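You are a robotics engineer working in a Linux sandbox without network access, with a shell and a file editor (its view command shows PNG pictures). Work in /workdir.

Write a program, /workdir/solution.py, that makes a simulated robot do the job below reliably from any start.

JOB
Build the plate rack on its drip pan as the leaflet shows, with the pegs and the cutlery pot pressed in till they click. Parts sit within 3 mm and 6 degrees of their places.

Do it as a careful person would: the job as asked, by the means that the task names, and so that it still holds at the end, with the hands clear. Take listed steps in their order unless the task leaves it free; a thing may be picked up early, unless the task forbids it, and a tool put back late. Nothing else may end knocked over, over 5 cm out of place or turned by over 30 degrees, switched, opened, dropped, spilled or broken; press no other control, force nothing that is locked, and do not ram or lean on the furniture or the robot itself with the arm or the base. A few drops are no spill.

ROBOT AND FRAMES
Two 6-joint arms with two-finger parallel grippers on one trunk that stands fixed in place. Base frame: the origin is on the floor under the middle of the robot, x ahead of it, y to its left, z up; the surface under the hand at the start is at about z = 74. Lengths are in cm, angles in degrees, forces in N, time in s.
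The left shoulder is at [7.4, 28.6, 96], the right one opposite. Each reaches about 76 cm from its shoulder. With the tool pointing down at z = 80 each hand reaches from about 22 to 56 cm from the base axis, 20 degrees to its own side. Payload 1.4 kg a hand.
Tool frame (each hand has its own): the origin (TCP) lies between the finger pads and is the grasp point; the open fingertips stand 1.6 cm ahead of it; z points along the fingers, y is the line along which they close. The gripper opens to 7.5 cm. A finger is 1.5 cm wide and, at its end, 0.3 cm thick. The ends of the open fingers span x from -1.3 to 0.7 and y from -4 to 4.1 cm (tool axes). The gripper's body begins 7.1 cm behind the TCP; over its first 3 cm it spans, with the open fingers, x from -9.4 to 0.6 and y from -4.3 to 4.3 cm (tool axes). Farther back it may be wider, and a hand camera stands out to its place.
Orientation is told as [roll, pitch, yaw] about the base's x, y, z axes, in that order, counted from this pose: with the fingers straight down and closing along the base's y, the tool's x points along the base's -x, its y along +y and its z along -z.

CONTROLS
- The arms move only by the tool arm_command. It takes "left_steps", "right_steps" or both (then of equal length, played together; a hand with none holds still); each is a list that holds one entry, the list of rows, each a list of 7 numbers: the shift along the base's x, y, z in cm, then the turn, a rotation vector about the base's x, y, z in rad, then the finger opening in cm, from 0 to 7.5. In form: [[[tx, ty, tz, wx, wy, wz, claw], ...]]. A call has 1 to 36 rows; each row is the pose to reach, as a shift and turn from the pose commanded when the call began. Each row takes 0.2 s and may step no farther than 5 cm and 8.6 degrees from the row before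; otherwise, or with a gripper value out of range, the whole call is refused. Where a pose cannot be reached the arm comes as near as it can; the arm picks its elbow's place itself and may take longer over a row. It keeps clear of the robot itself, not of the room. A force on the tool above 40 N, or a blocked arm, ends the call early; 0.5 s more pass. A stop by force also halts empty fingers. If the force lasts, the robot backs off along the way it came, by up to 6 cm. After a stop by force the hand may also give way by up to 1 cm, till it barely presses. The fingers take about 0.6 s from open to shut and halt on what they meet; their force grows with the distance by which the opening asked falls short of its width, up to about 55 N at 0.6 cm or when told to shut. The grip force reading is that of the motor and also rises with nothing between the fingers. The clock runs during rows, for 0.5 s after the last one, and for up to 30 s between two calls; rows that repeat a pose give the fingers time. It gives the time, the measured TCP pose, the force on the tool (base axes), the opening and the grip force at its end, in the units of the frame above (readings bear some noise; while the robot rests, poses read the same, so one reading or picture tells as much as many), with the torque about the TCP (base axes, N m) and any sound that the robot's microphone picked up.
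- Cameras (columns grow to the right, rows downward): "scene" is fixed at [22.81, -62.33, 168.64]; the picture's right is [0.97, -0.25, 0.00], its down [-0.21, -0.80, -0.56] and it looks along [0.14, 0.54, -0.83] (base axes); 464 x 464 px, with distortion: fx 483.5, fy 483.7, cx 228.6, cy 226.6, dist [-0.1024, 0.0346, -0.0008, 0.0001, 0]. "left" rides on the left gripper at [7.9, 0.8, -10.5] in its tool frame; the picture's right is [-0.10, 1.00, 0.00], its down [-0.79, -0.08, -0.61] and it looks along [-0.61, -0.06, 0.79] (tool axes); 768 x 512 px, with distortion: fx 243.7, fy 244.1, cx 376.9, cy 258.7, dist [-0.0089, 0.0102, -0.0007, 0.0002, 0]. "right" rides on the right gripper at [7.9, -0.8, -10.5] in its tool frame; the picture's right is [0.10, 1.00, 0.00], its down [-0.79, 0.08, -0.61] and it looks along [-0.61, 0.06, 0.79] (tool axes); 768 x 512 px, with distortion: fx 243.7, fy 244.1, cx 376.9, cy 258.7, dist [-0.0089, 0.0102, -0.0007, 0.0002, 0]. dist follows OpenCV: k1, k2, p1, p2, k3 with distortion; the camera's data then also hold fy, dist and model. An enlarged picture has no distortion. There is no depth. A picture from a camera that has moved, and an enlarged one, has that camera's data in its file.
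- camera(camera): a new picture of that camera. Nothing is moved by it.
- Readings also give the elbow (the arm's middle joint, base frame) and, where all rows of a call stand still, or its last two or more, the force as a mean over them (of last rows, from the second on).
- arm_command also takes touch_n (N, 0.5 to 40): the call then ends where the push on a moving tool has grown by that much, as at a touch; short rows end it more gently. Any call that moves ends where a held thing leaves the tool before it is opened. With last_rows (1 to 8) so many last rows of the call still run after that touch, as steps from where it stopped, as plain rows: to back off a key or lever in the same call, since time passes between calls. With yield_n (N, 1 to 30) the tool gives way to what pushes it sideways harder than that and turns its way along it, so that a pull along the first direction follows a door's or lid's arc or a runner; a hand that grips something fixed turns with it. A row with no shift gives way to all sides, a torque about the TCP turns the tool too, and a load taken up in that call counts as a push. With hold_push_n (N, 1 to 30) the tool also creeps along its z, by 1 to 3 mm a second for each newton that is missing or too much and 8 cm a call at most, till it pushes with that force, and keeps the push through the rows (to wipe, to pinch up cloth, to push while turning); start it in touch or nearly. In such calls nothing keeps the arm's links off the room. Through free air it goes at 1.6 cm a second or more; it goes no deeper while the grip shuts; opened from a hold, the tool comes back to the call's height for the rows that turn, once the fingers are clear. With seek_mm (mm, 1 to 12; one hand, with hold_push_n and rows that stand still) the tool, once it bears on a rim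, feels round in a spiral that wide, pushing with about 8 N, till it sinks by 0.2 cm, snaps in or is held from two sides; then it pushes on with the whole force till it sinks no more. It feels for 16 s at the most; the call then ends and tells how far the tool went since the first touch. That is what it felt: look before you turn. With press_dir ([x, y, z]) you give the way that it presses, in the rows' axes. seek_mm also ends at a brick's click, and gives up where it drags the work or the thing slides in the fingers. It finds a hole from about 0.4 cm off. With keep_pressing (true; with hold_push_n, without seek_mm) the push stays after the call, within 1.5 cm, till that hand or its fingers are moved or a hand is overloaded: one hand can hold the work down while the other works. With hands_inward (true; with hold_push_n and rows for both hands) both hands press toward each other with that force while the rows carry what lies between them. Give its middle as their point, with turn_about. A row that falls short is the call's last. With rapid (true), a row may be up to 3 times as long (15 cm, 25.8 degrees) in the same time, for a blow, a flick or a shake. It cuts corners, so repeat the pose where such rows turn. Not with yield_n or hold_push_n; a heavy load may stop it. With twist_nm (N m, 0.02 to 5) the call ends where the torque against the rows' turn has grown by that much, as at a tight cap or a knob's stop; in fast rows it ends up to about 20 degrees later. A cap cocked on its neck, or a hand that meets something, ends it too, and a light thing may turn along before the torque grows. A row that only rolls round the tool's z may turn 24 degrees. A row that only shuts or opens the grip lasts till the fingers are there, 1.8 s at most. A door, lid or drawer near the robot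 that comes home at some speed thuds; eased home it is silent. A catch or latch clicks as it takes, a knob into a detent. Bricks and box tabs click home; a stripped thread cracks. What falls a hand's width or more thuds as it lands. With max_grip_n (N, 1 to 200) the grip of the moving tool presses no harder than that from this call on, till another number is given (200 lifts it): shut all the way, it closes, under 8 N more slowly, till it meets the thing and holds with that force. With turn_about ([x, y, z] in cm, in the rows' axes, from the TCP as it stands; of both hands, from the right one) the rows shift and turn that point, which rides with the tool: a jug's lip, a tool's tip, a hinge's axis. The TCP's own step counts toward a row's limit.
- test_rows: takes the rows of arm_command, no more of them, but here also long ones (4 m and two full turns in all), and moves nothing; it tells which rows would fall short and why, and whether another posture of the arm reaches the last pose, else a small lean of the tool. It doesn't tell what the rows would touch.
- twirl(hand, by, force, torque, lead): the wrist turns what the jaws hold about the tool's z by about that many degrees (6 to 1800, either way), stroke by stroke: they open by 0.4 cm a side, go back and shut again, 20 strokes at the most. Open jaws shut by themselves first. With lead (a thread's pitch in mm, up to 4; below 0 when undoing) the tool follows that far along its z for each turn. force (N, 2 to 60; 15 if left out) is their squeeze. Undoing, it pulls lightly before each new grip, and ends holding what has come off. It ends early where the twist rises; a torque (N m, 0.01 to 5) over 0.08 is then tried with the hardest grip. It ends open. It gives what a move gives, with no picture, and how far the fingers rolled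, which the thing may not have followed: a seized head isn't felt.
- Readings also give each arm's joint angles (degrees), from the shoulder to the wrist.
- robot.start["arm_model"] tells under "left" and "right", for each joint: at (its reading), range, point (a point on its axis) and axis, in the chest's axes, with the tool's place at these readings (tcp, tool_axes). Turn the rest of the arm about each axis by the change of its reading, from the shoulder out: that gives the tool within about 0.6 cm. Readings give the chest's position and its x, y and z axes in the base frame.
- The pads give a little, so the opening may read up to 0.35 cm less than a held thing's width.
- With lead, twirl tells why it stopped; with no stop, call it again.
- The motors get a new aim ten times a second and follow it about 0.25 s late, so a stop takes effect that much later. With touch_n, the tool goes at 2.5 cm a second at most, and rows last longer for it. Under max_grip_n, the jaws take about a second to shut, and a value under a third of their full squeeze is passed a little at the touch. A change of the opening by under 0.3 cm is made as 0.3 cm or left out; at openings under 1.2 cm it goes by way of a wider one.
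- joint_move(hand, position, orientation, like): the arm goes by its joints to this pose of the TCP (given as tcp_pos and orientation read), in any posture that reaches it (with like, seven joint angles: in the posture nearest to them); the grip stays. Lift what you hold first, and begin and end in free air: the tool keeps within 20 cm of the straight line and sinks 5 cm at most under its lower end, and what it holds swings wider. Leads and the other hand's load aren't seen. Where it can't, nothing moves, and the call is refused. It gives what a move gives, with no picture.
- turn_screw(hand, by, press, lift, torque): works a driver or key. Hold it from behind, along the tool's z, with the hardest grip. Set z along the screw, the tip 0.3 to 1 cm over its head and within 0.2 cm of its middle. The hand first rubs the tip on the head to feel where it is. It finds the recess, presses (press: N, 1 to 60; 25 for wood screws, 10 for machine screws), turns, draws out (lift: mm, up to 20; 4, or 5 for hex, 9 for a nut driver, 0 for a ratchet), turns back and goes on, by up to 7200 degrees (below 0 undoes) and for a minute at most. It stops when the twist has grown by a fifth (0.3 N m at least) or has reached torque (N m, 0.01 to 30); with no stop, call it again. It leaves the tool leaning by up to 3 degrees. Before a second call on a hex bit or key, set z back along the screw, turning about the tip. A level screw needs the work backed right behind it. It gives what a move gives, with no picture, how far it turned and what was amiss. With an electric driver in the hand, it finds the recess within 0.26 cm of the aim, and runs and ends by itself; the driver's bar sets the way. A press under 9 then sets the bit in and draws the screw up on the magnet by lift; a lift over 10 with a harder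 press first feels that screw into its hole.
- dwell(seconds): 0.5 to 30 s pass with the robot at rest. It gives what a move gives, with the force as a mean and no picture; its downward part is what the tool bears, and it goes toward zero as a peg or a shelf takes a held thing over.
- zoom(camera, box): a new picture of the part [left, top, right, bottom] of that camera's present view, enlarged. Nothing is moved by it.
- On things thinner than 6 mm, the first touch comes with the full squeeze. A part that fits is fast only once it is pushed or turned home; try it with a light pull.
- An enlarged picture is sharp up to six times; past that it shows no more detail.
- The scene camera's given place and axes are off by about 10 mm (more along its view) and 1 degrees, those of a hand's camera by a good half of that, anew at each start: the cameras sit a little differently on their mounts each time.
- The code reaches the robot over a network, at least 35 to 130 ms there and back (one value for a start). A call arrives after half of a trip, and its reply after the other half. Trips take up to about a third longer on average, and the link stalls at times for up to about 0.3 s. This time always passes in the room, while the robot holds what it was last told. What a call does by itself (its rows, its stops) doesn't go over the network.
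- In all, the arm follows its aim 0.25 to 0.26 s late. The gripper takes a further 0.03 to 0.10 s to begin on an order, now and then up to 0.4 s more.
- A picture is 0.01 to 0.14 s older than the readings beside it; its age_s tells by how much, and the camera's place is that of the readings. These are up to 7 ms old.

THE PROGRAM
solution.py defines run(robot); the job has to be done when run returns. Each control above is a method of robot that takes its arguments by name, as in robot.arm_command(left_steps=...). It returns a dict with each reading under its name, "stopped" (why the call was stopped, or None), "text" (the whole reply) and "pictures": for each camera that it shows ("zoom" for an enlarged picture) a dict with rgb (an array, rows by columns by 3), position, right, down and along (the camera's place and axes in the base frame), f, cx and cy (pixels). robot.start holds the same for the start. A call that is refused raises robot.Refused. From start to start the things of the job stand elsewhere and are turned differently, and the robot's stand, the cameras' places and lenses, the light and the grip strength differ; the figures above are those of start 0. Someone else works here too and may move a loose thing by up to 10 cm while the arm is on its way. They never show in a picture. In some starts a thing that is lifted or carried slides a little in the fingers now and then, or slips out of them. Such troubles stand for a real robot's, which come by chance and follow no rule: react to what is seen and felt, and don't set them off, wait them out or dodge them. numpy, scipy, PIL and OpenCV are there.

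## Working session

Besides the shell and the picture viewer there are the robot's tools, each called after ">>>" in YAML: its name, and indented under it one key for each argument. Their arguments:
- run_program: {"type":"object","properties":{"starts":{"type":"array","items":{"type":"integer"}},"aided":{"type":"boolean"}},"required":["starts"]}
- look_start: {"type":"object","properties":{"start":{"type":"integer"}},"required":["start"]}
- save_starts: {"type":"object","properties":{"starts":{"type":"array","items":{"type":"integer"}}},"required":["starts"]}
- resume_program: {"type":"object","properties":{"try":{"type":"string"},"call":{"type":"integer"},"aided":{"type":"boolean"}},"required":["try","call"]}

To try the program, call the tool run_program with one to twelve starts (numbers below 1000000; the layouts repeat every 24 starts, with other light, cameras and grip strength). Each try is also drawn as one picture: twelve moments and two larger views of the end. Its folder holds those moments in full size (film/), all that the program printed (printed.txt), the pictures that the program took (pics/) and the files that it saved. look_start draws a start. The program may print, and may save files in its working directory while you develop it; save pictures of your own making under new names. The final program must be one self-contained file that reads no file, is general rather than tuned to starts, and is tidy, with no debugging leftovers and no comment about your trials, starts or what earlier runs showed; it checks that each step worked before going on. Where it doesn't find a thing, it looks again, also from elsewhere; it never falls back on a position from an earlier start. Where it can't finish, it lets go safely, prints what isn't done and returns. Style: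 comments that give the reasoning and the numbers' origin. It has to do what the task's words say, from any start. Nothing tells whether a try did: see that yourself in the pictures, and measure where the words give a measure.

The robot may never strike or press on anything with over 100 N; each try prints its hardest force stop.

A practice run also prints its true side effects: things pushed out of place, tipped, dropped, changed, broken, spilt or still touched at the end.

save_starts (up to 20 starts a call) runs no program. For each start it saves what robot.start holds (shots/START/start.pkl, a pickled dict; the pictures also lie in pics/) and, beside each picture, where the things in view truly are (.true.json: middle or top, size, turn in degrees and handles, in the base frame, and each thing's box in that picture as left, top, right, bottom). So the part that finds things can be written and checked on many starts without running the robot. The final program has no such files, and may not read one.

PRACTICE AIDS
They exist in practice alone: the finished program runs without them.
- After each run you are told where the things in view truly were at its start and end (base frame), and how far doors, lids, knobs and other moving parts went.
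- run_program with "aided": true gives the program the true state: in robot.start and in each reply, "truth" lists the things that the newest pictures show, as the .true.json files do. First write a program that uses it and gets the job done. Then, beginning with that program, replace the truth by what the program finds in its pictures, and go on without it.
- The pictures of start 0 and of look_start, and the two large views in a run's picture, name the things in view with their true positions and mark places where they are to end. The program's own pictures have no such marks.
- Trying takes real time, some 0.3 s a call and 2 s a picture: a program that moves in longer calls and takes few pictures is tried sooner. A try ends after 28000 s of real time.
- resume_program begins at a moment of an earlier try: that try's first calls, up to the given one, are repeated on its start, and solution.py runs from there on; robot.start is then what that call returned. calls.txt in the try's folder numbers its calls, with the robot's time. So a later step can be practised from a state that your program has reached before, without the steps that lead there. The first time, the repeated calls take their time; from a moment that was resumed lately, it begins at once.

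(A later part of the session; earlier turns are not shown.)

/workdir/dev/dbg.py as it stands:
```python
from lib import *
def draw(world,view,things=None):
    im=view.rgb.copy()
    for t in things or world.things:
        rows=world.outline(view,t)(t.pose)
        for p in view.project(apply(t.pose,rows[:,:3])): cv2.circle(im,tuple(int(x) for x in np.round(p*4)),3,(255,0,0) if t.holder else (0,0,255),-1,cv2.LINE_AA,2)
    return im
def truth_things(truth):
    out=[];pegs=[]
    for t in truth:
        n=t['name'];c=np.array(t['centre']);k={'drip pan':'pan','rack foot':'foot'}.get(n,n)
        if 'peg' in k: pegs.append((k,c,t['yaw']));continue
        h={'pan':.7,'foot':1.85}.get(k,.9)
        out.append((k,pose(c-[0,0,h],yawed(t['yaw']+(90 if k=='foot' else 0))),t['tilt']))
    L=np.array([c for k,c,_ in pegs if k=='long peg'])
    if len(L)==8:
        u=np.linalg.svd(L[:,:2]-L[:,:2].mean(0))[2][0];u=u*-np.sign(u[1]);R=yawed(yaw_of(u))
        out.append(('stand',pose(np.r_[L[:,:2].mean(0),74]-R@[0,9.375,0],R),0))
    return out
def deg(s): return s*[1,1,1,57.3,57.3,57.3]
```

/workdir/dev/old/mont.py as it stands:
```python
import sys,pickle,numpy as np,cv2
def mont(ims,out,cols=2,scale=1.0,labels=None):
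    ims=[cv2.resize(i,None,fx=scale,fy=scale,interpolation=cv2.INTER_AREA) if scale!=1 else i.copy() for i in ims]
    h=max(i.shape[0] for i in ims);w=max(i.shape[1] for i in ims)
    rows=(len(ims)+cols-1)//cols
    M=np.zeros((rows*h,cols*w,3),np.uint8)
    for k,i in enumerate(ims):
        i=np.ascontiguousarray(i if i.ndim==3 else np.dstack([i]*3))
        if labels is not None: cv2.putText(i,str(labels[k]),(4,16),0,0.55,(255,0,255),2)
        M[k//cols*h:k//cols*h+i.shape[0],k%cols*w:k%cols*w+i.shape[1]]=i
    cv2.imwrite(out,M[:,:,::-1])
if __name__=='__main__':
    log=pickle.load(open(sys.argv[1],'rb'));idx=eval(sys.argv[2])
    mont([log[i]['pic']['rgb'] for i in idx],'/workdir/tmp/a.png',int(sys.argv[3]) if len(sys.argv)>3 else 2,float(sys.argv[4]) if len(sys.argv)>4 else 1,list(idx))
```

>>> run_program:
  starts: [48,25,27,28,29,30,31,32,33,34,35,50]
  aided: true

```text
start 48: the program ran to its end; ended at 969 s after 678 calls; force stops 0; side effects: none; picture: runs/023_start48/film.png
truly, at the start (base frame, cm): drip pan middle [32.4, 5.2, 74.7], turned 178.0 degrees; rack foot middle [31.0, 22.2, 76.6], turned -90.0 degrees; rack foot middle [31.0, 27.4, 76.6], turned -90.0 degrees; plain rail middle [35.0, 32.8, 75.7], turned 0.0 degrees; plain rail middle [35.0, 38.4, 75.7], turned 0.0 degrees; green rail middle [36.8, 51.5, 75.4], turned -152.0 degrees; long peg middle [47.5, -22.0, 80.7], turned -90.0 degrees; long peg middle [47.5, -28.0, 80.7], turned -90.0 degrees; long peg middle [47.5, -34.0, 80.7], turned -90.0 degrees; long peg middle [47.5, -40.0, 80.7], turned -90.0 degrees; long peg middle [41.3, -22.0, 80.7], turned -90.0 degrees; long peg middle [41.3, -28.0, 80.7], turned -90.0 degrees; long peg middle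 [41.3, -34.0, 80.7], turned -90.0 degrees; long peg middle [41.3, -40.0, 80.7], turned -90.0 degrees; short peg middle [35.0, -22.0, 78.7], turned -90.0 degrees; short peg middle [35.0, -28.0, 78.7], turned -90.0 degrees
truly, at the end (base frame, cm): drip pan middle [32.4, 5.2, 74.7], turned 178.0 degrees; rack foot middle [20.5, 5.6, 76.2], turned -2.0 degrees; rack foot middle [44.5, 4.8, 76.2], turned 178.0 degrees; plain rail middle [32.7, 12.0, 77.5], turned -2.0 degrees; plain rail middle [32.5, 5.2, 77.5], turned -2.0 degrees; green rail middle [32.3, -1.6, 77.5], turned -2.0 degrees; long peg middle [35.0, 5.2, 83.0], turned -41.0 degrees; long peg middle [35.2, 12.0, 83.0], turned -31.0 degrees; long peg middle [30.0, 5.3, 83.0], turned -21.0 degrees; long peg middle [25.0, 5.5, 83.0], turned -21.0 degrees; long peg middle [40.2, 11.8, 83.0], turned -52.0 degrees; long peg middle [30.2, 12.1, 83.0], turned -31.0 degrees; long peg middle [25.2, 12.3, 83.0], turned -11.0 degrees; long peg middle [40.0, 5.0, 83.0], turned -31.0 degrees; short peg middle [24.8, -1.3, 81.0], turned -22.0 degrees; short peg middle [29.8, -1.5, 81.0], turned -52.0 degrees
right foot: the foot did not show where expected
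front rail: the green rail did not show where expected
front rail: the green rail did not show where expected
front rail: the green rail did not show where expected
long peg in hole 4 of the middle rail: the left arm fell short
The rack is built.
end 678 calls 969 s 37 min

start 25: the program ran to its end; ended at 863 s after 626 calls; force stops 0; side effects: none; picture: runs/023_start25/film.png
truly, at the start (base frame, cm): drip pan middle [36.7, 11.6, 74.7], turned -90.0 degrees; rack foot middle [38.1, 32.8, 76.6], turned -89.0 degrees; rack foot middle [38.0, 38.0, 76.6], turned -89.0 degrees; plain rail middle [41.8, 43.5, 75.7], turned 1.0 degrees; plain rail middle [41.7, 49.1, 75.7], turned 1.0 degrees; green rail middle [43.5, 59.8, 75.4], turned 16.0 degrees; long peg middle [53.5, -10.2, 80.7], turned -89.0 degrees; long peg middle [53.7, -16.2, 80.7], turned -89.0 degrees; long peg middle [53.8, -22.2, 80.7], turned -89.0 degrees; long peg middle [53.9, -28.2, 80.7], turned -89.0 degrees; long peg middle [47.3, -10.4, 80.7], turned -89.0 degrees; long peg middle [47.5, -16.4, 80.7], turned -89.0 degrees; long peg middle [47.6, -22.4, 80.7], turned -89.0 degrees; long peg middle [47.7, -28.3, 80.7], turned -89.0 degrees; short peg middle [41.0, -10.5, 78.7], turned -89.0 degrees; short peg middle [41.2, -16.5, 78.7], turned -89.0 degrees
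truly, at the end (base frame, cm): drip pan middle [36.7, 11.6, 74.7], turned -90.0 degrees; rack foot middle [36.8, 23.7, 76.2], turned -90.0 degrees; rack foot middle [36.7, -0.3, 76.2], turned -90.0 degrees; plain rail middle [43.5, 11.7, 77.5], turned -90.0 degrees; plain rail middle [36.7, 11.7, 77.5], turned -90.0 degrees; green rail middle [29.9, 11.8, 77.5], turned -90.0 degrees; long peg middle [36.7, 19.2, 83.0], turned -49.0 degrees; long peg middle [36.7, 9.2, 83.0], turned -50.0 degrees; long peg middle [36.7, 4.2, 83.0], turned -71.0 degrees; long peg middle [43.5, 14.2, 83.0], turned -40.0 degrees; long peg middle [43.5, 19.2, 83.0], turned -61.0 degrees; long peg middle [36.7, 14.2, 83.0], turned -40.0 degrees; long peg middle [43.5, 4.2, 83.0], turned -60.0 degrees; long peg middle [43.5, 9.2, 83.0], turned -50.0 degrees; short peg middle [29.9, 9.3, 81.0], turned -60.0 degrees; short peg middle [30.0, 19.3, 81.0], turned -48.0 degrees
The rack is built.
end 626 calls 863 s 34 min

start 27: the program ran to its end; ended at 1127 s after 972 calls; force stops 0; side effects: none; picture: runs/023_start27/film.png
truly, at the start (base frame, cm): drip pan middle [44.7, 2.4, 74.7], turned -170.0 degrees; rack foot middle [39.2, 23.3, 76.3], turned 83.0 degrees; rack foot middle [40.4, 32.6, 76.6], turned -90.0 degrees; plain rail middle [44.4, 38.0, 75.7], turned 0.0 degrees; plain rail middle [44.4, 43.6, 75.7], turned 0.0 degrees; green rail middle [57.3, 58.1, 74.9], turned 167.0 degrees; long peg middle [57.5, -17.0, 80.7], turned -90.0 degrees; long peg middle [57.5, -23.0, 80.7], turned -90.0 degrees; long peg middle [57.5, -29.0, 80.7], turned -90.0 degrees; long peg middle [57.5, -35.0, 80.7], turned -90.0 degrees; long peg middle [51.3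, -17.0, 80.7], turned -90.0 degrees; long peg middle [51.3, -23.0, 80.7], turned -90.0 degrees; long peg middle [51.3, -29.0, 80.7], turned -90.0 degrees; long peg middle [51.3, -35.0, 80.7], turned -90.0 degrees; short peg middle [45.0, -17.0, 78.7], turned -90.0 degrees; short peg middle [45.0, -23.0, 78.7], turned -90.0 degrees
truly, at the end (base frame, cm): drip pan middle [44.7, 2.3, 74.7], turned -170.0 degrees; rack foot middle [56.6, 4.3, 76.2], turned 10.0 degrees; rack foot middle [32.9, 0.1, 76.2], turned -170.0 degrees; plain rail middle [43.6, 8.9, 77.5], turned 10.0 degrees; plain rail middle [44.8, 2.2, 77.5], turned 10.0 degrees; green rail middle [45.9, -4.5, 77.5], turned 10.0 degrees; long peg middle [37.4, 0.9, 83.0], turned -60.0 degrees; long peg middle [42.3, 1.8, 83.1], turned -60.0 degrees; long peg middle [51.0, 10.2, 83.0], turned -50.0 degrees; long peg middle [52.2, 3.5, 83.0], turned -49.0 degrees; long peg middle [36.2, 7.6, 83.0], turned -51.0 degrees; long peg middle [47.2, 2.7, 83.0], turned -70.0 degrees; long peg middle [46.0, 9.3, 83.0], turned -50.0 degrees; long peg middle [41.1, 8.4, 83.0], turned -40.0 degrees; short peg middle [38.5, -5.8, 81.0], turned -70.0 degrees; short peg middle [43.4, -4.9, 81.0], turned -75.0 degrees
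All parts were fitted, but not seen in place at the end: right foot, short peg in hole 2 of the front rail
end 972 calls 1127 s 54 min

start 28: the program ran to its end; ended at 167 s after 103 calls; force stops 0; side effects: none; picture: runs/023_start28/film.png
truly, at the start (base frame, cm): drip pan middle [44.7, 15.5, 74.7], turned -85.0 degrees; rack foot middle [34.0, 36.3, 76.6], turned -89.0 degrees; rack foot middle [33.9, 41.5, 76.6], turned -89.0 degrees; plain rail middle [37.9, 46.9, 75.7], turned 1.0 degrees; plain rail middle [47.8, 70.3, 74.9], turned -2.0 degrees; green rail middle [41.2, 56.9, 75.7], turned 22.0 degrees; long peg middle [53.0, -7.4, 80.7], turned -85.0 degrees; long peg middle [53.5, -13.4, 80.7], turned -85.0 degrees; long peg middle [54.0, -19.4, 80.7], turned -85.0 degrees; long peg middle [54.5, -25.3, 80.7], turned -85.0 degrees; long peg middle [46.8, -7.9, 80.7], turned -85.0 degrees; long peg middle [47.3, -13.9, 80.7], turned -85.0 degrees; long peg middle [47.8, -19.9, 80.7], turned -85.0 degrees; long peg middle [48.3, -25.8, 80.7], turned -85.0 degrees; short peg middle [40.5, -8.4, 78.7], turned -85.0 degrees; short peg middle [41.0, -14.4, 78.7], turned -85.0 degrees
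truly, at the end (base frame, cm): drip pan middle [44.7, 15.5, 74.7], turned -85.0 degrees; rack foot middle [43.6, 27.5, 76.2], turned -85.0 degrees; rack foot middle [43.1, 43.5, 76.6], turned -90.0 degrees; plain rail middle [37.9, 46.9, 75.7], turned 1.0 degrees; plain rail middle [47.8, 70.3, 74.9], turned -2.0 degrees; green rail middle [41.2, 56.9, 75.7], turned 22.0 degrees; long peg middle [53.0, -7.4, 80.7], turned -85.0 degrees; long peg middle [53.5, -13.4, 80.7], turned -85.0 degrees; long peg middle [54.0, -19.4, 80.7], turned -85.0 degrees; long peg middle [54.5, -25.3, 80.7], turned -85.0 degrees; long peg middle [46.8, -7.9, 80.7], turned -85.0 degrees; long peg middle [47.3, -13.9, 80.7], turned -85.0 degrees; long peg middle [47.8, -19.9, 80.7], turned -85.0 degrees; long peg middle [48.3, -25.8, 80.7], turned -85.0 degrees; short peg middle [40.5, -8.4, 78.7], turned -85.0 degrees; short peg middle [41.0, -14.4, 78.7], turned -85.0 degrees
right foot: the foot lies otherwise than it seemed
right foot: the foot did not show where expected
right foot: no hand can bring a foot to its place
right foot: no hand can bring a foot to its place
right foot: no hand can bring a foot to its place
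right foot: no hand can bring a foot to its place
right foot: no hand can bring a foot to its place
Not done: right foot, back rail, middle rail, front rail, long peg in hole 1 of the back rail, long peg in hole 2 of the back rail, long peg in hole 3 of the back rail, long peg in hole 4 of the back rail, long peg in hole 1 of the middle rail, long peg in hole 2 of the middle rail, long peg in hole 3 of the middle rail, long peg in hole 4 of the middle rail, short peg in hole 1 of the front rail, short peg in hole 2 of the front rail, short peg in hole 3 of the front rail, pot in hole 4 of the front rail
end 103 calls 167 s 10 min

start 29: the program ran to its end; ended at 897 s after 623 calls; force stops 0; side effects: none; picture: runs/023_start29/film.png
truly, at the start (base frame, cm): drip pan middle [36.5, 6.0, 74.7], turned -90.0 degrees; rack foot middle [19.0, 9.9, 75.8], turned 162.0 degrees; rack foot middle [29.1, 32.3, 76.6], turned -91.0 degrees; plain rail middle [33.2, 37.6, 75.7], turned -1.0 degrees; plain rail middle [33.3, 43.2, 75.7], turned -1.0 degrees; green rail middle [33.4, 48.8, 75.7], turned -1.0 degrees; long peg middle [47.3, -16.4, 80.7], turned -90.0 degrees; long peg middle [47.3, -22.4, 80.7], turned -90.0 degrees; long peg middle [47.3, -28.4, 80.7], turned -90.0 degrees; long peg middle [47.4, -34.4, 80.7], turned -90.0 degrees; long peg middle [41.1, -16.4, 80.7], turned -90.0 degrees; long peg middle [41.1, -22.4, 80.7], turned -90.0 degrees; long peg middle [41.1, -28.4, 80.7], turned -90.0 degrees; long peg middle [41.2, -34.4, 80.7], turned -90.0 degrees; short peg middle [34.8, -16.5, 78.7], turned -90.0 degrees; short peg middle [34.8, -22.5, 78.7], turned -90.0 degrees
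truly, at the end (base frame, cm): drip pan middle [36.5, 6.0, 74.7], turned -90.0 degrees; rack foot middle [36.5, -6.1, 76.2], turned -90.0 degrees; rack foot middle [36.5, 18.0, 76.2], turned -90.0 degrees; plain rail middle [43.3, 6.0, 77.5], turned -90.0 degrees; plain rail middle [36.5, 5.9, 77.5], turned -90.0 degrees; green rail middle [29.8, 6.0, 77.5], turned -90.0 degrees; long peg middle [36.5, -1.6, 83.0], turned -71.0 degrees; long peg middle [36.5, 3.4, 83.0], turned -70.0 degrees; long peg middle [43.3, 8.5, 83.0], turned -50.0 degrees; long peg middle [36.5, 13.4, 83.0], turned -29.0 degrees; long peg middle [43.3, 13.5, 83.0], turned -61.0 degrees; long peg middle [36.5, 8.4, 83.1], turned -71.0 degrees; long peg middle [43.3, 3.5, 83.0], turned -60.0 degrees; long peg middle [43.4, -1.5, 83.0], turned -49.0 degrees; short peg middle [29.7, 13.5, 81.0], turned -49.0 degrees; short peg middle [29.8, 8.4, 81.0], turned -41.0 degrees
The rack is built.
end 623 calls 897 s 36 min

start 30: the program ran to its end; ended at 991 s after 718 calls; force stops 0; side effects: none; picture: runs/023_start30/film.png
truly, at the start (base frame, cm): drip pan middle [49.1, 6.5, 74.7], turned -98.0 degrees; rack foot middle [46.0, 27.2, 76.6], turned -90.0 degrees; rack foot middle [46.0, 32.4, 76.6], turned -90.0 degrees; plain rail middle [50.0, 37.8, 75.7], turned 0.0 degrees; plain rail middle [50.0, 43.4, 75.7], turned 0.0 degrees; green rail middle [49.7, 54.5, 74.9], turned 179.0 degrees; long peg middle [63.7, -16.9, 80.7], turned -88.0 degrees; long peg middle [63.9, -22.9, 80.7], turned -88.0 degrees; long peg middle [64.1, -28.9, 80.7], turned -88.0 degrees; long peg middle [64.3, -34.9, 80.7], turned -88.0 degrees; long peg middle [57.5, -17.1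, 80.7], turned -88.0 degrees; long peg middle [57.7, -23.1, 80.7], turned -88.0 degrees; long peg middle [57.9, -29.1, 80.7], turned -88.0 degrees; long peg middle [58.1, -35.1, 80.7], turned -88.0 degrees; short peg middle [51.2, -17.3, 78.7], turned -88.0 degrees; short peg middle [51.4, -23.3, 78.7], turned -88.0 degrees
truly, at the end (base frame, cm): drip pan middle [49.1, 6.5, 74.7], turned -98.0 degrees; rack foot middle [47.4, -5.3, 76.2], turned -98.0 degrees; rack foot middle [51.0, 18.5, 76.2], turned -99.0 degrees; plain rail middle [55.9, 5.6, 77.5], turned -98.0 degrees; plain rail middle [49.2, 6.6, 77.5], turned -99.0 degrees; green rail middle [42.5, 7.6, 77.5], turned -98.0 degrees; long peg middle [50.4, 14.0, 83.0], turned -61.0 degrees; long peg middle [48.9, 4.1, 83.0], turned -64.0 degrees; long peg middle [49.6, 9.0, 83.0], turned -49.0 degrees; long peg middle [48.1, -0.9, 83.0], turned -36.0 degrees; long peg middle [56.3, 8.0, 83.0], turned -61.0 degrees; long peg middle [55.5, 3.1, 83.1], turned -73.0 degrees; long peg middle [57.0, 13.0, 83.0], turned -48.0 degrees; long peg middle [54.8, -1.8, 83.0], turned -46.0 degrees; short peg middle [42.1, 5.1, 81.0], turned -61.0 degrees; short peg middle [42.9, 10.0, 81.0], turned -52.0 degrees
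middle rail: the left arm stopped: stopped in row 7 (left hand): the held thing left the tool; the commanded pose is now the measured one
The rack is built.
end 718 calls 991 s 39 min

start 31: the program ran to its end; ended at 914 s after 700 calls; force stops 0; side effects: none; picture: runs/023_start31/film.png
truly, at the start (base frame, cm): drip pan middle [49.8, 4.6, 74.7], turned -7.0 degrees; rack foot middle [42.5, 22.8, 76.2], turned -85.0 degrees; rack foot middle [47.2, 56.4, 75.8], turned 70.0 degrees; plain rail middle [55.7, 36.4, 75.7], turned 174.0 degrees; plain rail middle [50.0, 43.4, 75.7], turned 0.0 degrees; green rail middle [50.0, 49.0, 75.7], turned 0.0 degrees; long peg middle [64.0, -18.6, 80.7], turned -91.0 degrees; long peg middle [64.0, -24.6, 80.7], turned -91.0 degrees; long peg middle [63.9, -30.6, 80.7], turned -91.0 degrees; long peg middle [63.8, -36.6, 80.7], turned -91.0 degrees; long peg middle [57.8, -18.6, 80.7], turned -91.0 degrees; long peg middle [57.8, -24.6, 80.7], turned -91.0 degrees; long peg middle [57.7, -30.6, 80.7], turned -91.0 degrees; long peg middle [57.6, -36.6, 80.7], turned -91.0 degrees; short peg middle [51.5, -18.5, 78.7], turned -91.0 degrees; short peg middle [51.5, -24.5, 78.7], turned -91.0 degrees
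truly, at the end (base frame, cm): drip pan middle [49.8, 4.6, 74.7], turned -7.0 degrees; rack foot middle [61.7, 3.2, 76.2], turned -8.0 degrees; rack foot middle [37.9, 6.2, 76.2], turned -8.0 degrees; plain rail middle [49.8, 4.7, 77.5], turned 173.0 degrees; plain rail middle [50.7, 11.4, 77.5], turned -7.0 degrees; green rail middle [48.9, -2.1, 77.5], turned -7.0 degrees; long peg middle [42.3, 5.6, 83.0], turned -58.0 degrees; long peg middle [52.3, 4.3, 83.0], turned -68.0 degrees; long peg middle [57.2, 3.7, 83.0], turned -58.0 degrees; long peg middle [47.3, 5.0, 83.0], turned -36.0 degrees; long peg middle [53.2, 11.1, 83.0], turned -58.0 degrees; long peg middle [48.2, 11.7, 83.0], turned -58.0 degrees; long peg middle [58.1, 10.5, 83.0], turned -47.0 degrees; long peg middle [43.3, 12.4, 83.0], turned -26.0 degrees; short peg middle [41.4, -1.2, 81.0], turned -68.0 degrees; short peg middle [46.4, -1.8, 81.0], turned -68.0 degrees
The rack is built.
end 700 calls 914 s 38 min

start 32: the program ran to its end; ended at 1109 s after 912 calls; force stops 0; side effects: none; picture: runs/023_start32/film.png
truly, at the start (base frame, cm): drip pan middle [50.5, 11.5, 74.7], turned -90.0 degrees; rack foot middle [45.4, 32.3, 76.6], turned -90.0 degrees; rack foot middle [45.4, 37.5, 76.6], turned -90.0 degrees; plain rail middle [49.4, 42.9, 75.7], turned 0.0 degrees; plain rail middle [49.4, 48.5, 75.7], turned 0.0 degrees; green rail middle [49.4, 54.1, 75.7], turned 0.0 degrees; long peg middle [63.5, -12.1, 80.7], turned -91.0 degrees; long peg middle [63.4, -18.1, 80.7], turned -91.0 degrees; long peg middle [63.3, -24.1, 80.7], turned -91.0 degrees; long peg middle [63.2, -30.1, 80.7], turned -91.0 degrees; long peg middle [57.3, -12.1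, 80.7], turned -91.0 degrees; long peg middle [57.2, -18.1, 80.7], turned -91.0 degrees; long peg middle [57.1, -24.1, 80.7], turned -91.0 degrees; long peg middle [57.0, -30.1, 80.7], turned -91.0 degrees; short peg middle [51.0, -12.0, 78.7], turned -91.0 degrees; short peg middle [50.9, -18.0, 78.7], turned -91.0 degrees
truly, at the end (base frame, cm): drip pan middle [50.5, 11.5, 74.7], turned -90.0 degrees; rack foot middle [50.4, 23.4, 76.2], turned -90.0 degrees; rack foot middle [50.4, -0.6, 76.2], turned -90.0 degrees; plain rail middle [57.2, 11.4, 77.5], turned -90.0 degrees; plain rail middle [50.3, 11.3, 77.5], turned -90.0 degrees; green rail middle [43.5, 11.3, 77.5], turned -90.0 degrees; long peg middle [50.3, 3.8, 83.0], turned -70.0 degrees; long peg middle [50.3, 8.8, 83.0], turned -60.0 degrees; long peg middle [50.3, 13.8, 83.0], turned -61.0 degrees; long peg middle [57.2, 13.9, 83.0], turned -50.0 degrees; long peg middle [57.2, 18.9, 83.1], turned -58.0 degrees; long peg middle [50.3, 18.8, 83.0], turned -51.0 degrees; long peg middle [57.2, 3.9, 83.0], turned -70.0 degrees; long peg middle [57.2, 8.9, 83.0], turned -50.0 degrees; short peg middle [43.5, 18.8, 81.0], turned -58.0 degrees; short peg middle [43.5, 8.8, 81.0], turned -56.0 degrees
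All parts were fitted, but not seen in place at the end: short peg in hole 3 of the front rail
end 912 calls 1108 s 52 min

start 33: the program ran to its end; ended at 690 s after 486 calls; force stops 0; side effects: none; picture: runs/023_start33/film.png
truly, at the start (base frame, cm): drip pan middle [42.7, 13.4, 74.7], turned -12.0 degrees; rack foot middle [38.9, 42.1, 76.6], turned -95.0 degrees; rack foot middle [50.9, 33.0, 75.8], turned -96.0 degrees; plain rail middle [43.9, 52.2, 75.7], turned -5.0 degrees; plain rail middle [44.4, 57.8, 75.7], turned -5.0 degrees; green rail middle [50.6, 66.3, 75.4], turned 0.0 degrees; long peg middle [58.5, -9.0, 80.7], turned -92.0 degrees; long peg middle [58.3, -15.0, 80.7], turned -92.0 degrees; long peg middle [58.1, -21.0, 80.7], turned -92.0 degrees; long peg middle [57.8, -27.0, 80.7], turned -92.0 degrees; long peg middle [52.3, -8.8, 80.7], turned -92.0 degrees; long peg middle [52.1, -14.8, 80.7], turned -92.0 degrees; long peg middle [51.9, -20.8, 80.7], turned -92.0 degrees; long peg middle [51.6, -26.8, 80.7], turned -92.0 degrees; short peg middle [46.0, -8.6, 78.7], turned -92.0 degrees; short peg middle [45.8, -14.6, 78.7], turned -92.0 degrees
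truly, at the end (base frame, cm): drip pan middle [42.7, 13.4, 74.7], turned -12.0 degrees; rack foot middle [31.0, 15.9, 76.2], turned 168.0 degrees; rack foot middle [54.5, 10.8, 76.2], turned 168.0 degrees; plain rail middle [44.2, 20.0, 77.5], turned -12.0 degrees; plain rail middle [42.7, 13.3, 77.5], turned -12.0 degrees; green rail middle [41.3, 6.7, 77.5], turned -12.0 degrees; long peg middle [50.0, 11.7, 83.0], turned -62.0 degrees; long peg middle [41.7, 20.5, 83.0], turned -52.0 degrees; long peg middle [52.2, -23.2, 77.8], turned -85.0 degrees; long peg middle [36.8, 21.5, 83.0], turned -33.0 degrees; long peg middle [51.5, 18.4, 83.1], turned -62.0 degrees; long peg middle [46.6, 19.4, 83.1], turned -62.0 degrees; long peg middle [45.1, 12.8, 83.0], turned -53.0 degrees; long peg middle [40.3, 13.9, 83.0], turned -43.0 degrees; short peg middle [46.0, -8.6, 78.7], turned -92.0 degrees; short peg middle [45.8, -14.6, 78.7], turned -92.0 degrees
long peg in hole 3 of the back rail: the right arm stopped: stopped in row 6 (right hand): the held thing left the tool; the commanded pose is now the measured one
long peg in hole 1 of the middle rail: no hand can bring a long peg to its place
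long peg in hole 1 of the middle rail: no hand can bring a long peg to its place
long peg in hole 1 of the middle rail: no hand can bring a long peg to its place
long peg in hole 1 of the middle rail: no hand can bring a long peg to its place
long peg in hole 1 of the middle rail: no hand can bring a long peg to its place
long peg in hole 1 of the middle rail: no hand can bring a long peg to its place
long peg in hole 1 of the middle rail: no hand can bring a long peg to its place
Not done: long peg in hole 1 of the middle rail, short peg in hole 3 of the front rail, short peg in hole 2 of the front rail, short peg in hole 1 of the front rail, pot in hole 4 of the front rail
end 486 calls 690 s 27 min

start 34: the program ran to its end; ended at 1061 s after 743 calls; force stops 0; side effects: none; picture: runs/023_start34/film.png
truly, at the start (base frame, cm): drip pan middle [41.3, -4.3, 74.7], turned -93.0 degrees; rack foot middle [37.4, 17.7, 76.6], turned -87.0 degrees; rack foot middle [37.2, 22.9, 76.6], turned -87.0 degrees; plain rail middle [41.0, 28.5, 75.7], turned 3.0 degrees; plain rail middle [40.7, 34.1, 75.7], turned 3.0 degrees; green rail middle [43.6, 47.3, 75.4], turned -26.0 degrees; long peg middle [53.7, -28.8, 80.7], turned -91.0 degrees; long peg middle [53.6, -34.8, 80.7], turned -91.0 degrees; long peg middle [53.5, -40.8, 80.7], turned -91.0 degrees; long peg middle [53.4, -46.8, 80.7], turned -91.0 degrees; long peg middle [47.5, -28.8, 80.7], turned -91.0 degrees; long peg middle [47.4, -34.8, 80.7], turned -91.0 degrees; long peg middle [47.3, -40.7, 80.7], turned -91.0 degrees; long peg middle [47.2, -46.7, 80.7], turned -91.0 degrees; short peg middle [41.2, -28.7, 78.7], turned -91.0 degrees; short peg middle [41.1, -34.7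, 78.7], turned -91.0 degrees
truly, at the end (base frame, cm): drip pan middle [41.3, -4.3, 74.7], turned -93.0 degrees; rack foot middle [40.5, -16.3, 76.2], turned -93.0 degrees; rack foot middle [41.8, 7.7, 76.2], turned -93.0 degrees; plain rail middle [41.2, -4.3, 77.5], turned -93.0 degrees; plain rail middle [48.0, -4.7, 77.5], turned -93.0 degrees; green rail middle [34.4, -3.9, 77.5], turned -93.0 degrees; long peg middle [41.6, 3.1, 83.0], turned -43.0 degrees; long peg middle [40.8, -11.8, 83.0], turned -52.0 degrees; long peg middle [41.4, -1.8, 83.1], turned -53.0 degrees; long peg middle [41.1, -6.8, 83.0], turned -44.0 degrees; long peg middle [48.1, -2.2, 83.0], turned -63.0 degrees; long peg middle [47.8, -7.2, 83.2], turned -52.0 degrees; long peg middle [47.6, -12.2, 83.0], turned -51.0 degrees; long peg middle [48.3, 2.8, 83.0], turned -34.0 degrees; short peg middle [34.3, -6.4, 81.0], turned -43.0 degrees; short peg middle [34.8, 3.6, 81.0], turned -22.0 degrees
right foot: the left arm stopped: stopped in row 4 (left hand): the held thing left the tool; the commanded pose is now the measured one
middle rail: the plain rail did not show where expected
The rack is built.
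end 743 calls 1061 s 39 min

start 35: the program ran to its end; ended at 427 s after 290 calls; force stops 4, the hardest at 48 N; side effects: none; picture: runs/023_start35/film.png
truly, at the start (base frame, cm): drip pan middle [48.7, 10.0, 74.7], turned -90.0 degrees; rack foot middle [41.0, 32.2, 76.6], turned -90.0 degrees; rack foot middle [58.5, 63.0, 75.8], turned -95.0 degrees; plain rail middle [49.1, 38.1, 75.7], turned 3.0 degrees; plain rail middle [56.5, 46.7, 75.7], turned -168.0 degrees; green rail middle [45.0, 54.0, 75.7], turned 0.0 degrees; long peg middle [57.5, -12.0, 80.7], turned -90.0 degrees; long peg middle [57.5, -18.0, 80.7], turned -90.0 degrees; long peg middle [57.5, -24.0, 80.7], turned -90.0 degrees; long peg middle [57.5, -30.0, 80.7], turned -90.0 degrees; long peg middle [51.3, -12.0, 80.7], turned -90.0 degrees; long peg middle [51.3, -18.0, 80.7], turned -90.0 degrees; long peg middle [51.3, -24.0, 80.7], turned -90.0 degrees; long peg middle [51.3, -30.0, 80.7], turned -90.0 degrees; short peg middle [45.0, -12.0, 78.7], turned -90.0 degrees; short peg middle [45.0, -18.0, 78.7], turned -90.0 degrees
truly, at the end (base frame, cm): drip pan middle [48.4, 9.6, 74.7], turned -92.0 degrees; rack foot middle [41.0, 32.2, 76.6], turned -90.0 degrees; rack foot middle [41.8, 2.3, 76.8], turned -178.0 degrees; plain rail middle [49.1, 38.1, 75.7], turned 3.0 degrees; plain rail middle [56.5, 46.7, 75.7], turned -168.0 degrees; green rail middle [45.0, 54.0, 75.7], turned 0.0 degrees; long peg middle [57.5, -12.0, 80.7], turned -90.0 degrees; long peg middle [57.5, -18.0, 80.7], turned -90.0 degrees; long peg middle [57.5, -24.0, 80.7], turned -90.0 degrees; long peg middle [57.5, -30.0, 80.7], turned -90.0 degrees; long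 peg middle [51.3, -12.0, 80.7], turned -90.0 degrees; long peg middle [51.3, -18.0, 80.7], turned -90.0 degrees; long peg middle [51.3, -24.0, 80.7], turned -90.0 degrees; long peg middle [51.3, -30.0, 80.7], turned -90.0 degrees; short peg middle [45.0, -12.0, 78.7], turned -90.0 degrees; short peg middle [45.0, -18.0, 78.7], turned -90.0 degrees
left foot: the left arm stopped: stopped in row 4 (left hand): the force on the tool passed its limit at 41 N (the readings are from after the stop); the commanded pose is now the measured one
left foot: the left arm stopped: stopped in row 7 (left hand): the force on the tool passed its limit at 42 N (the readings are from after the stop); the commanded pose is now the measured one
left foot: the foot did not show where expected
left foot: the foot did not show where expected
left foot: the foot did not show where expected
left foot: the left arm stopped: stopped in row 4 (left hand): the force on the tool passed its limit at 48 N (the readings are from after the stop); the commanded pose is now the measured one
left foot: the left arm stopped: stopped in row 4 (left hand): the force on the tool passed its limit at 41 N (the readings are from after the stop); the commanded pose is now the measured one
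Not done: left foot, right foot, back rail, middle rail, front rail, long peg in hole 1 of the back rail, long peg in hole 2 of the back rail, long peg in hole 3 of the back rail, long peg in hole 4 of the back rail, long peg in hole 1 of the middle rail, long peg in hole 2 of the middle rail, long peg in hole 3 of the middle rail, long peg in hole 4 of the middle rail, short peg in hole 1 of the front rail, short peg in hole 2 of the front rail, short peg in hole 3 of the front rail, pot in hole 4 of the front rail
end 290 calls 427 s 16 min

start 50: the program ran to its end; ended at 1923 s after 1435 calls; force stops 0; side effects: rack cup on the floor; picture: runs/023_start50/film.png
truly, at the start (base frame, cm): drip pan middle [45.2, 10.6, 74.7], turned -90.0 degrees; rack foot middle [30.8, 31.1, 76.6], turned 92.0 degrees; rack foot middle [35.1, 36.4, 76.6], turned -87.0 degrees; plain rail middle [44.0, 42.1, 75.7], turned 1.0 degrees; plain rail middle [44.4, 49.5, 75.7], turned 172.0 degrees; green rail middle [37.6, 63.9, 74.9], turned -23.0 degrees; long peg middle [53.7, -14.8, 80.7], turned -94.0 degrees; long peg middle [53.3, -20.8, 80.7], turned -94.0 degrees; long peg middle [52.9, -26.8, 80.7], turned -94.0 degrees; long peg middle [52.4, -32.8, 80.7], turned -94.0 degrees; long peg middle [47.5, -14.4, 80.7], turned -94.0 degrees; long peg middle [47.1, -20.4, 80.7], turned -94.0 degrees; long peg middle [46.7, -26.4, 80.7], turned -94.0 degrees; long peg middle [46.2, -32.4, 80.7], turned -94.0 degrees; short peg middle [41.2, -14.0, 78.7], turned -94.0 degrees; short peg middle [40.8, -19.9, 78.7], turned -94.0 degrees
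truly, at the end (base frame, cm): drip pan middle [45.2, 10.7, 74.7], turned -90.0 degrees; rack foot middle [45.3, 22.7, 76.2], turned 90.0 degrees; rack foot middle [45.3, -1.3, 76.2], turned -90.0 degrees; plain rail middle [52.1, 10.7, 77.5], turned -90.0 degrees; plain rail middle [45.3, 10.7, 77.5], turned 90.0 degrees; green rail middle [38.5, 10.8, 77.5], turned -90.0 degrees; long peg middle [45.3, 18.2, 83.0], turned -58.0 degrees; long peg middle [52.1, 8.2, 83.0], turned -70.0 degrees; long peg middle [52.1, 13.2, 83.0], turned -51.0 degrees; long peg middle [52.1, 3.2, 83.0], turned -50.0 degrees; long peg middle [52.1, 18.2, 83.0], turned -60.0 degrees; long peg middle [45.3, 13.2, 83.0], turned -59.0 degrees; long peg middle [45.3, 8.2, 83.0], turned -51.0 degrees; long peg middle [45.3, 3.2, 83.0], turned -50.0 degrees; short peg middle [38.4, 18.3, 81.0], turned -65.0 degrees; short peg middle [38.5, 13.3, 81.0], turned -49.0 degrees
right foot: the left arm stopped: stopped in row 5 (left hand): the held thing left the tool; the commanded pose is now the measured one
right foot: the foot did not show where expected
pot in hole 4 of the front rail: the right arm stopped: stopped in row 7 (right hand): the held thing left the tool; the commanded pose is now the measured one
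pot in hole 4 of the front rail: no hand can bring a pot to its place
pot in hole 4 of the front rail: no hand can bring a pot to its place
pot in hole 4 of the front rail: no hand can bring a pot to its place
pot in hole 4 of the front rail: no hand can bring a pot to its place
pot in hole 4 of the front rail: no hand can bring a pot to its place
pot in hole 4 of the front rail: no hand can bring a pot to its place
Not done: pot in hole 4 of the front rail
end 1435 calls 1923 s 59 min
```

```bash
cd /workdir; dev/lg 023_start28 60 110 | grep -v "^  \[.*steer"
```

```text
  [62] look l pa+62/79:0.14 st+81/81:0.04 pl+86/82:0.02 fo+65/63:0.05 fo+78/72:0.04
   accept -> None [[-0.02, 0.02, 0.02], [-0.02, 0.09, 0.01]] tilt 0.0 F  
   fit -> None [[-0.02, 0.02, 0.02], [-0.02, 0.09, 0.01]] tilt 0.0 F  
[62] t100 fetch right foot
[62] t100 choose right foot
   choose -> (left foot [0.  0.  2.2]z[ 0.17  0.   -0.98])  
[62] t100 pick left foot [0.  0.  2.2]z[ 0.17  0.   -0.98]
  [64] look l RK+54/57:0.13 fo+71/72:0.07 pa+57/62:0.03 gr+81/83:0.01 pl+86/85:0.02 pl+81/86:0.01 fo+43/46:1.31
  SWAPPED foot [40.9 42.9 74.7]z[ 0.   -0.02  1.  ]
[64] t103 recover the foot lies otherwise than it seemed
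[65] t105 fetch right foot
[65] t105 choose right foot
   choose -> (left foot [0.  0.2 4.1]z[ 0.    0.09 -1.  ])  
[65] t105 pick left foot [0.  0.2 4.1]z[ 0.    0.09 -1.  ]
  [67] look l gr+85/87:0.17 pl+72/87:0.03 fo-54/24:0.62
  [68] look l gr+85/87:0.08 pl+74/87:0.04 fo-52/21:0.62
[68] t109 recover the foot did not show where expected
[68] t109 lose foot
[69] t111 survey
  [71] look l RK+67/71:0.18 fo+71/66:0.02 pa+69/75:0.04 st+70/57:0.07 po+60/38:0.01
  [73] look l RK+67/76:0.10 fo+68/72:0.03 pa+70/79:0.04 st+72/57:0.03 po+64/61:0.04
  [75] look l RK+61/79:0.18 pa+61/79:0.04 st+69/62:0.02
  [77] look l RK+68/70:0.09 fo+73/60:0.01 pa+68/75:0.03 st+71/61:0.02 gr+83/83:0.04 pl+69/83:0.02
  [79] look l RK+59/60:0.13 fo+68/58:0.02 pa+53/61:0.04 st+69/58:0.04 gr+82/84:0.06 pl+88/88:0.03 pl+67/83:0.00 po+57/31:0.04
  [81] look l RK+66/68:0.08 fo+74/57:0.02 pa+67/76:0.04 st+75/60:0.03 gr+80/78:0.01 pl+84/79:0.01 pl+74/85:0.01
  [83] look l RK+62/63:0.18 fo+65/65:0.03 pa+65/72:0.05 gr+78/87:0.05 pl+83/84:0.01 pl+71/84:0.00
  [85] look l RK+63/60:0.09 fo+74/65:0.04 pa+68/72:0.03 gr+68/88:0.03 pl+87/85:0.03 pl+68/89:0.02
  [88] look r RK+66/81:0.09 fo+69/80:0.06 pa+69/81:0.04 st+69/58:0.06 po+64/73:0.05
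  [90] look r RK+66/75:0.16 fo+76/73:0.05 pa+69/79:0.04 st+70/59:0.02 pl+64/83:0.09 po+58/62:0.05
  [92] look r RK+66/72:0.07 fo+77/77:0.03 pa+65/72:0.03 st+72/53:0.05 po+65/66:0.02
  [94] look r RK+76/88:0.19 pa+76/86:0.04 st+73/60:0.02
  [96] look r RK+71/84:0.12 fo+78/74:0.05 pa+74/86:0.04 st+73/60:0.04 po+70/84:0.01
  [98] look r RK+76/88:0.02 pa+76/87:0.02 st+70/59:0.04
  [100] look r st+63/69:0.07
  [102] look r st+67/60:0.16
   survey -> ..  
  find foot True [56.6  9.3 74. ]z[0.76 0.   0.65] yaw 92 cpu 7
[102] t156 fetch right foot
[102] t156 choose right foot
[102] t156 recover no hand can bring a foot to its place
[102] t156 fetch right foot
[102] t156 choose right foot
[102] t156 recover no hand can bring a foot to its place
[102] t156 fetch right foot
[102] t156 choose right foot
[102] t156 recover no hand can bring a foot to its place
[102] t156 fetch right foot
[102] t156 choose right foot
[102] t156 recover no hand can bring a foot to its place
[102] t156 fetch right foot
[102] t156 choose right foot
[102] t156 recover no hand can bring a foot to its place
```

```bash
cd /workdir && dev/lg 023_start35 38 130 | grep -v "^  \[.*steer"
```

```text
  [39] look r 
  [41] look r 
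   survey -> ..  
  find pan True [49.6 10.3 74. ]z[0. 0. 1.] yaw 91 cpu 6
  find stand True [ 45.6 -20.8  74. ]z[-0.  0.  1.] yaw -90 cpu 12
  find green rail True [40.2 54.7 76.1]z[-0.02 -0.03  1.  ] yaw 180 cpu 6
  find plain rail True [49.5 38.7 76.1]z[-0.01  0.01  1.  ] yaw 3 cpu 7
  find plain rail True [62.3 48.7 75.6]z[-0.    0.02  1.  ] yaw 12 cpu 8
  find foot True [59.6 64.4 75.1]z[-0.03 -0.06  1.  ] yaw 175 cpu 7
  find foot True [41.7 31.8 74.8]z[-0.    0.36  0.93] yaw -0 cpu 9
  find pot True [ 39.3 -28.6  77.9]z[-0.92  0.4   0.  ] yaw 149 cpu 3
[41] t50 secure_pot
[41] t50 fetch left foot
[41] t50 choose left foot
   choose -> (left foot [0.  0.  2.1]z[-0.64  0.   -0.77])  
[41] t50 pick left foot [0.  0.  2.1]z[-0.64  0.   -0.77]
  [44] look l gr+65/46:0.90 pl+61/40:0.19 pl+61/54:0.68 fo+58/61:0.54
  [47] look l gr+49/49:0.19 pl-50/23:0.19 fo+56/49:0.23
  [51] look l gr-48/22:0.11 pl+73/73:0.05 pl+51/48:0.13 fo*+62/54:0.08
   pick -> None inhand [-0.09  0.02  0.06 -0.4   0.32 -0.23] w 2.32 
   fetch -> foot  
[51] t93 fit left foot foot
  [53] look l pa+35/43:0.34 st-15/15:0.03 pl+74/81:0.40 pl+53/45:0.11 fo-31/18:0.13 fo*+62/55:0.01
  [55] look l pa+45/58:0.05 pl+48/46:0.09 pl-38/26:0.08 fo-26/25:0.12 fo*+61/55:0.02
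  [57] look l pa+43/55:0.09 pl+42/45:0.04 pl-33/26:0.14 fo-28/23:0.25 fo*+61/57:0.03
  [59] look l pa+45/57:0.07 pl+45/42:0.06 pl-20/14:0.04 fo-28/26:0.21 fo*+57/53:0.05
  [61] look l pa+47/60:0.04 pl+48/44:0.05 pl-29/15:0.13 fo-29/24:0.12 fo*+55/52:0.15
  [63] look l pa+42/54:0.08 pl+45/39:0.07 pl-30/18:0.12 fo-35/29:0.26 fo*+43/37:0.13
  [65] look l pa+47/59:0.06 pl+44/40:0.08 pl-29/16:0.14 fo-35/30:0.20 fo*+52/50:0.05
   line_up -> None [[0.96, -0.17, 1.31], [0.94, -0.13, 2.05]] tilt 2.7 F [-9.7  0.5 24.1] 
  [67] STOP/SOUND stopped in row 4 (left hand): the force on the tool passed its limit at 41 N (the readings are from after the stop); the commanded pose is now the measured one []
[67] t111 recover the left arm stopped: stopped in row 4 (left hand): the force on the tool passed its limit at 41 N (the readings are from after the stop); the commanded pose is now the mea
[68] t113 fetch left foot
   fetch -> foot  
[68] t113 fit left foot foot
  [70] look l pa+37/48:0.38 st+41/41:0.19 pl+71/78:0.17 pl+54/41:0.06 fo-32/18:0.20 fo*+48/59:0.76
  [71] STOP/SOUND stopped in row 7 (left hand): the force on the tool passed its limit at 42 N (the readings are from after the stop); the commanded pose is now the measured one []
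[71] t116 recover the left arm stopped: stopped in row 7 (left hand): the force on the tool passed its limit at 42 N (the readings are from after the stop); the commanded pose is now the mea
[72] t118 fetch left foot
[72] t118 pass_over foot [ 31.   4. 100.]z[ 0.37 -0.53 -0.77] [8. 0. 2.]z[-0.74  0.   -0.67]
  [74] look l pa-22/34:0.13 st-40/23:0.48 fo*+49/56:1.28
  [76] look r pa+60/68:0.41 pl+55/55:0.28 fo+55/48:0.57 fo+62/44:0.31
  [79] look r pa+67/76:0.22 pl-32/10:0.24 fo+52/47:0.31 fo+66/49:0.14
  [86] look r pa+63/73:0.24 pl-34/11:0.20 fo+66/50:0.06 fo*+53/68:0.31
   pass_over -> None inhand [ 0.14  0.   -0.1   1.23 -0.39 -2.18] w 2.32 
[86] t144 pass_over foot [ 31.  -4. 100.]z[ 0.37  0.53 -0.77] [-6.   0.   2.2]z[ 0.17  0.   -0.98]
  [88] look r pa+58/65:0.20 pl-50/8:0.18 fo+51/46:0.04 fo*+35/49:0.03
  [90] look l pa+55/71:0.29 st-39/26:0.21 fo-16/16:0.10 po+56/35:0.21
  [91] look l pa+57/73:0.23 st-40/27:0.28 fo-25/24:0.23 po+57/36:0.20
[91] t152 recover the foot did not show where expected
[91] t152 set_down foot
  [93] look r pa+62/69:0.28 st+79/53:0.03 pl-35/22:0.24 fo+62/46:0.20 fo*+50/64:0.47
[101] t166 fetch left foot
[101] t166 choose left foot
   choose -> (left foot [0.1 0.2 4.1]z[ 0.04  0.08 -1.  ])  
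[101] t166 pick left foot [0.1 0.2 4.1]z[ 0.04  0.08 -1.  ]
  [104] look l pa+39/52:0.27 st-31/24:0.26 fo-21/29:0.65 po-22/14:0.11
  [105] look l pa+44/54:1.00 st-31/34:0.31 fo-20/28:0.55 po+53/48:0.75!
[105] t174 recover the foot did not show where expected
[105] t174 lose foot
[106] t177 survey
  [108] look l pa+50/68:0.24 st-38/31:0.26 fo-31/21:0.08 po+37/22:0.15
  [110] look l pa+46/59:0.32 st-33/19:0.30 pl-20/0:0.03 fo-44/16:0.14 po-32/17:0.06
  [112] look l pa+52/70:0.47 st-31/24:0.16 po+58/80:0.27
  [114] look l pa+44/63:0.32 st+35/35:0.07 pl+76/62:0.07 fo-26/18:0.16
  [116] look l pa+49/63:0.46 st-32/22:0.25 gr+64/54:0.25 pl+69/62:0.09 pl+60/56:0.03 fo-36/22:0.22
  [118] look l pa+50/66:0.21 st-40/24:0.17 gr+69/65:0.18 pl+66/65:0.08 pl+53/43:0.05 fo-23/29:0.12
  [120] look l pa+50/68:0.20 st-33/22:0.26 gr+44/40:0.13 pl+59/52:0.11 fo-35/30:0.07
  [122] look l pa+52/72:0.27 st-41/20:0.12 gr+63/45:0.31 pl+70/71:0.10 pl+42/36:0.05 fo-28/31:0.01
  [124] look l pa+67/67:0.52 gr-57/11:0.02 pl-31/1:0.14 pl-33/1:0.23 fo-53/28:0.16
  [126] look l pa+46/65:0.24 gr+54/44:0.16 pl+65/77:0.09 fo+46/33:0.04
  [129] look r pa+53/60:0.19 st+63/55:0.01 fo+56/56:0.08 po+60/48:0.22
```

```bash
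cd /workdir && cat dev/resurvey.py; cat dev/surv.py | head -50; dev/lg 023_start35 0 40 | head -30; cat dev/mont.py; python dev/mont.py 3 0.55 023_start35:2,4,6,8,10,12,14,16,18,20,44,53
```

```text
from dbg import *
def survey_of(run,first=0):
    """job after the survey that starts at call `first`, with its views"""
    ns=[int(f[-8:-4]) for f in sorted(glob.glob(rundir(run)+'/look/*.pkl'))];ns=[n for n in ns if n>first]
    later=[int(os.path.basename(f)[:4]) for f in sorted(glob.glob(rundir(run)+'/snap/*.pkl'))];end=min([n for n in later if n>first]+[9999])
    Ds=[shot(run,n) for n in ns if n<=end];job=loads(Ds[-1]['post']);views=[]
    for n,D in zip(ns,Ds):
        a=[a for a in loads(D['post']).arms if a.side==D['side']][0];arm=[x for x in job.arms if x.side==D['side']][0]
        v=View(D['pic'],a.eye);v.arm,v.q,v.n=arm,a.q,n;v.cover_gripper(a.mount,a.width,.2);views.append(v)
    return job,views,Ds[-1]['truth']
def trace():
    see=World.see;line=[]
    def see2(self,thing,view,astray=None,riders=(),firm=False):
        ok=see(self,thing,view,astray,riders,firm);f=thing.last_fit
        if f: line.append(f'{getattr(view,"n","")}{view.arm.side[0]}{"+" if ok else "-"}{f.support*100:.0f}/{f.marks*100:.0f}:{norm(f.step[:3]):.2f}')
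        return ok
    World.see=see2;return line
if __name__=='__main__':
    job,views,truth=survey_of(sys.argv[1],int(sys.argv[2]) if len(sys.argv)>2 else 0);line=trace();old=rating
    def rating(world,thing,vs):
        del line[:];r=old(world,thing,vs)
        if r>.25: print('    cand %.2f'%r,thing.frame[:3,3],'%.0f'%yaw_of(thing.frame[:,0]),' '.join(line))
        del line[:];return r
    import lib;lib.rating=rating
    for t in job.lost():
        ok=find(job.world,t,views);print(t.kind,ok,t.frame[:3,3],' '.join(line));del line[:]
    for k,T,_ in truth_things(truth): print('truth',k,T[:3,3],round(yaw_of(T[:,0])))
    for a in job.arms: print(a.side,'off',np.degrees(a.errors[OFFSETS]),'sag',np.degrees(a.errors[SAG]),'base',deg(a.errors[BASE]),'mount',deg(a.errors[MOUNT]))
    ims=[draw(job.world,v) for v in replay(views)];mont(ims[:int(os.environ.get('N',20))],'/workdir/tmp/a.png',4,.5,[v.n for v in views])
from dbg import *
class Fake:
    def __init__(s,start): s.start=start;s.pic=None
    def zoom(s,**k): return {'pictures':{'zoom':s.pic}}
def load(start,run='013'):
    D=pickle.load(open(f'/workdir/runs/{run}_start{start}/survey.pkl','rb'))
    for v in D['views']: v['pic']['rgb']=cv2.imdecode(v['pic']['rgb'],1)
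    return D
def visit(job,robot,v):
    arm=job.arms[v['side']=='right'];arm.take(v['reply']);robot.pic=v['pic'];return arm
[0] t0 survey
  [3] look l 
  [5] look l 
  [7] look l 
  [9] look l 
  [11] look l 
  [13] look l 
  [15] look l 
  [17] look l 
  [19] look l 
  [21] look l 
  [23] look r 
  [25] look r 
  [27] look r 
  [29] look r 
  [31] look r 
  [33] look r 
  [35] look r 
  [37] look r 
  [39] look r 
import sys,pickle,numpy as np,cv2,glob
def mont(ims,out,cols=2,scale=1.0,labels=None):
    ims=[cv2.resize(i,None,fx=scale,fy=scale,interpolation=cv2.INTER_AREA) if scale!=1 else i.copy() for i in ims]
    h=max(i.shape[0] for i in ims);w=max(i.shape[1] for i in ims)
    rows=(len(ims)+cols-1)//cols
    M=np.zeros((rows*h,cols*w,3),np.uint8)
    for k,i in enumerate(ims):
        i=np.ascontiguousarray(i if i.ndim==3 else np.dstack([i]*3))
        if labels is not None: cv2.putText(i,str(labels[k]),(4,16),0,0.55,(255,0,255),2)
        M[k//cols*h:k//cols*h+i.shape[0],k%cols*w:k%cols*w+i.shape[1]]=i
    cv2.imwrite(out,M[:,:,::-1])
if __name__=='__main__':
    # mont.py cols scale run:n,n,n run:n ...
    ims=[];lab=[]
    for a in sys.argv[3:]:
        r,ns=a.split(':');d=glob.glob(f'/workdir/runs/*{r}')[-1]
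        for n in ns.split(','): ims.append(cv2.imread(f'{d}/look/{int(n):04d}.jpg')[:,:,::-1]);lab.append(f'{r}:{n}')
    mont(ims,'/workdir/tmp/a.png',int(sys.argv[1]),float(sys.argv[2]),lab)[ WARN:0@0.014] global loadsave.cpp:275 findDecoder imread_('/workdir/runs/023_start35/look/0002.jpg'): can't open/read file: check file path/integrity
Traceback (most recent call last):
  File "/workdir/dev/mont.py", line 17, in <module>
    for n in ns.split(','): ims.append(cv2.imread(f'{d}/look/{int(n):04d}.jpg')[:,:,::-1]);lab.append(f'{r}:{n}')
                                       ~~~~~~~~~~~~~~~~~~~~~~~~~~~~~~~~~~~~~~~~^^^^^^^^^^
TypeError: 'NoneType' object is not subscriptable
```

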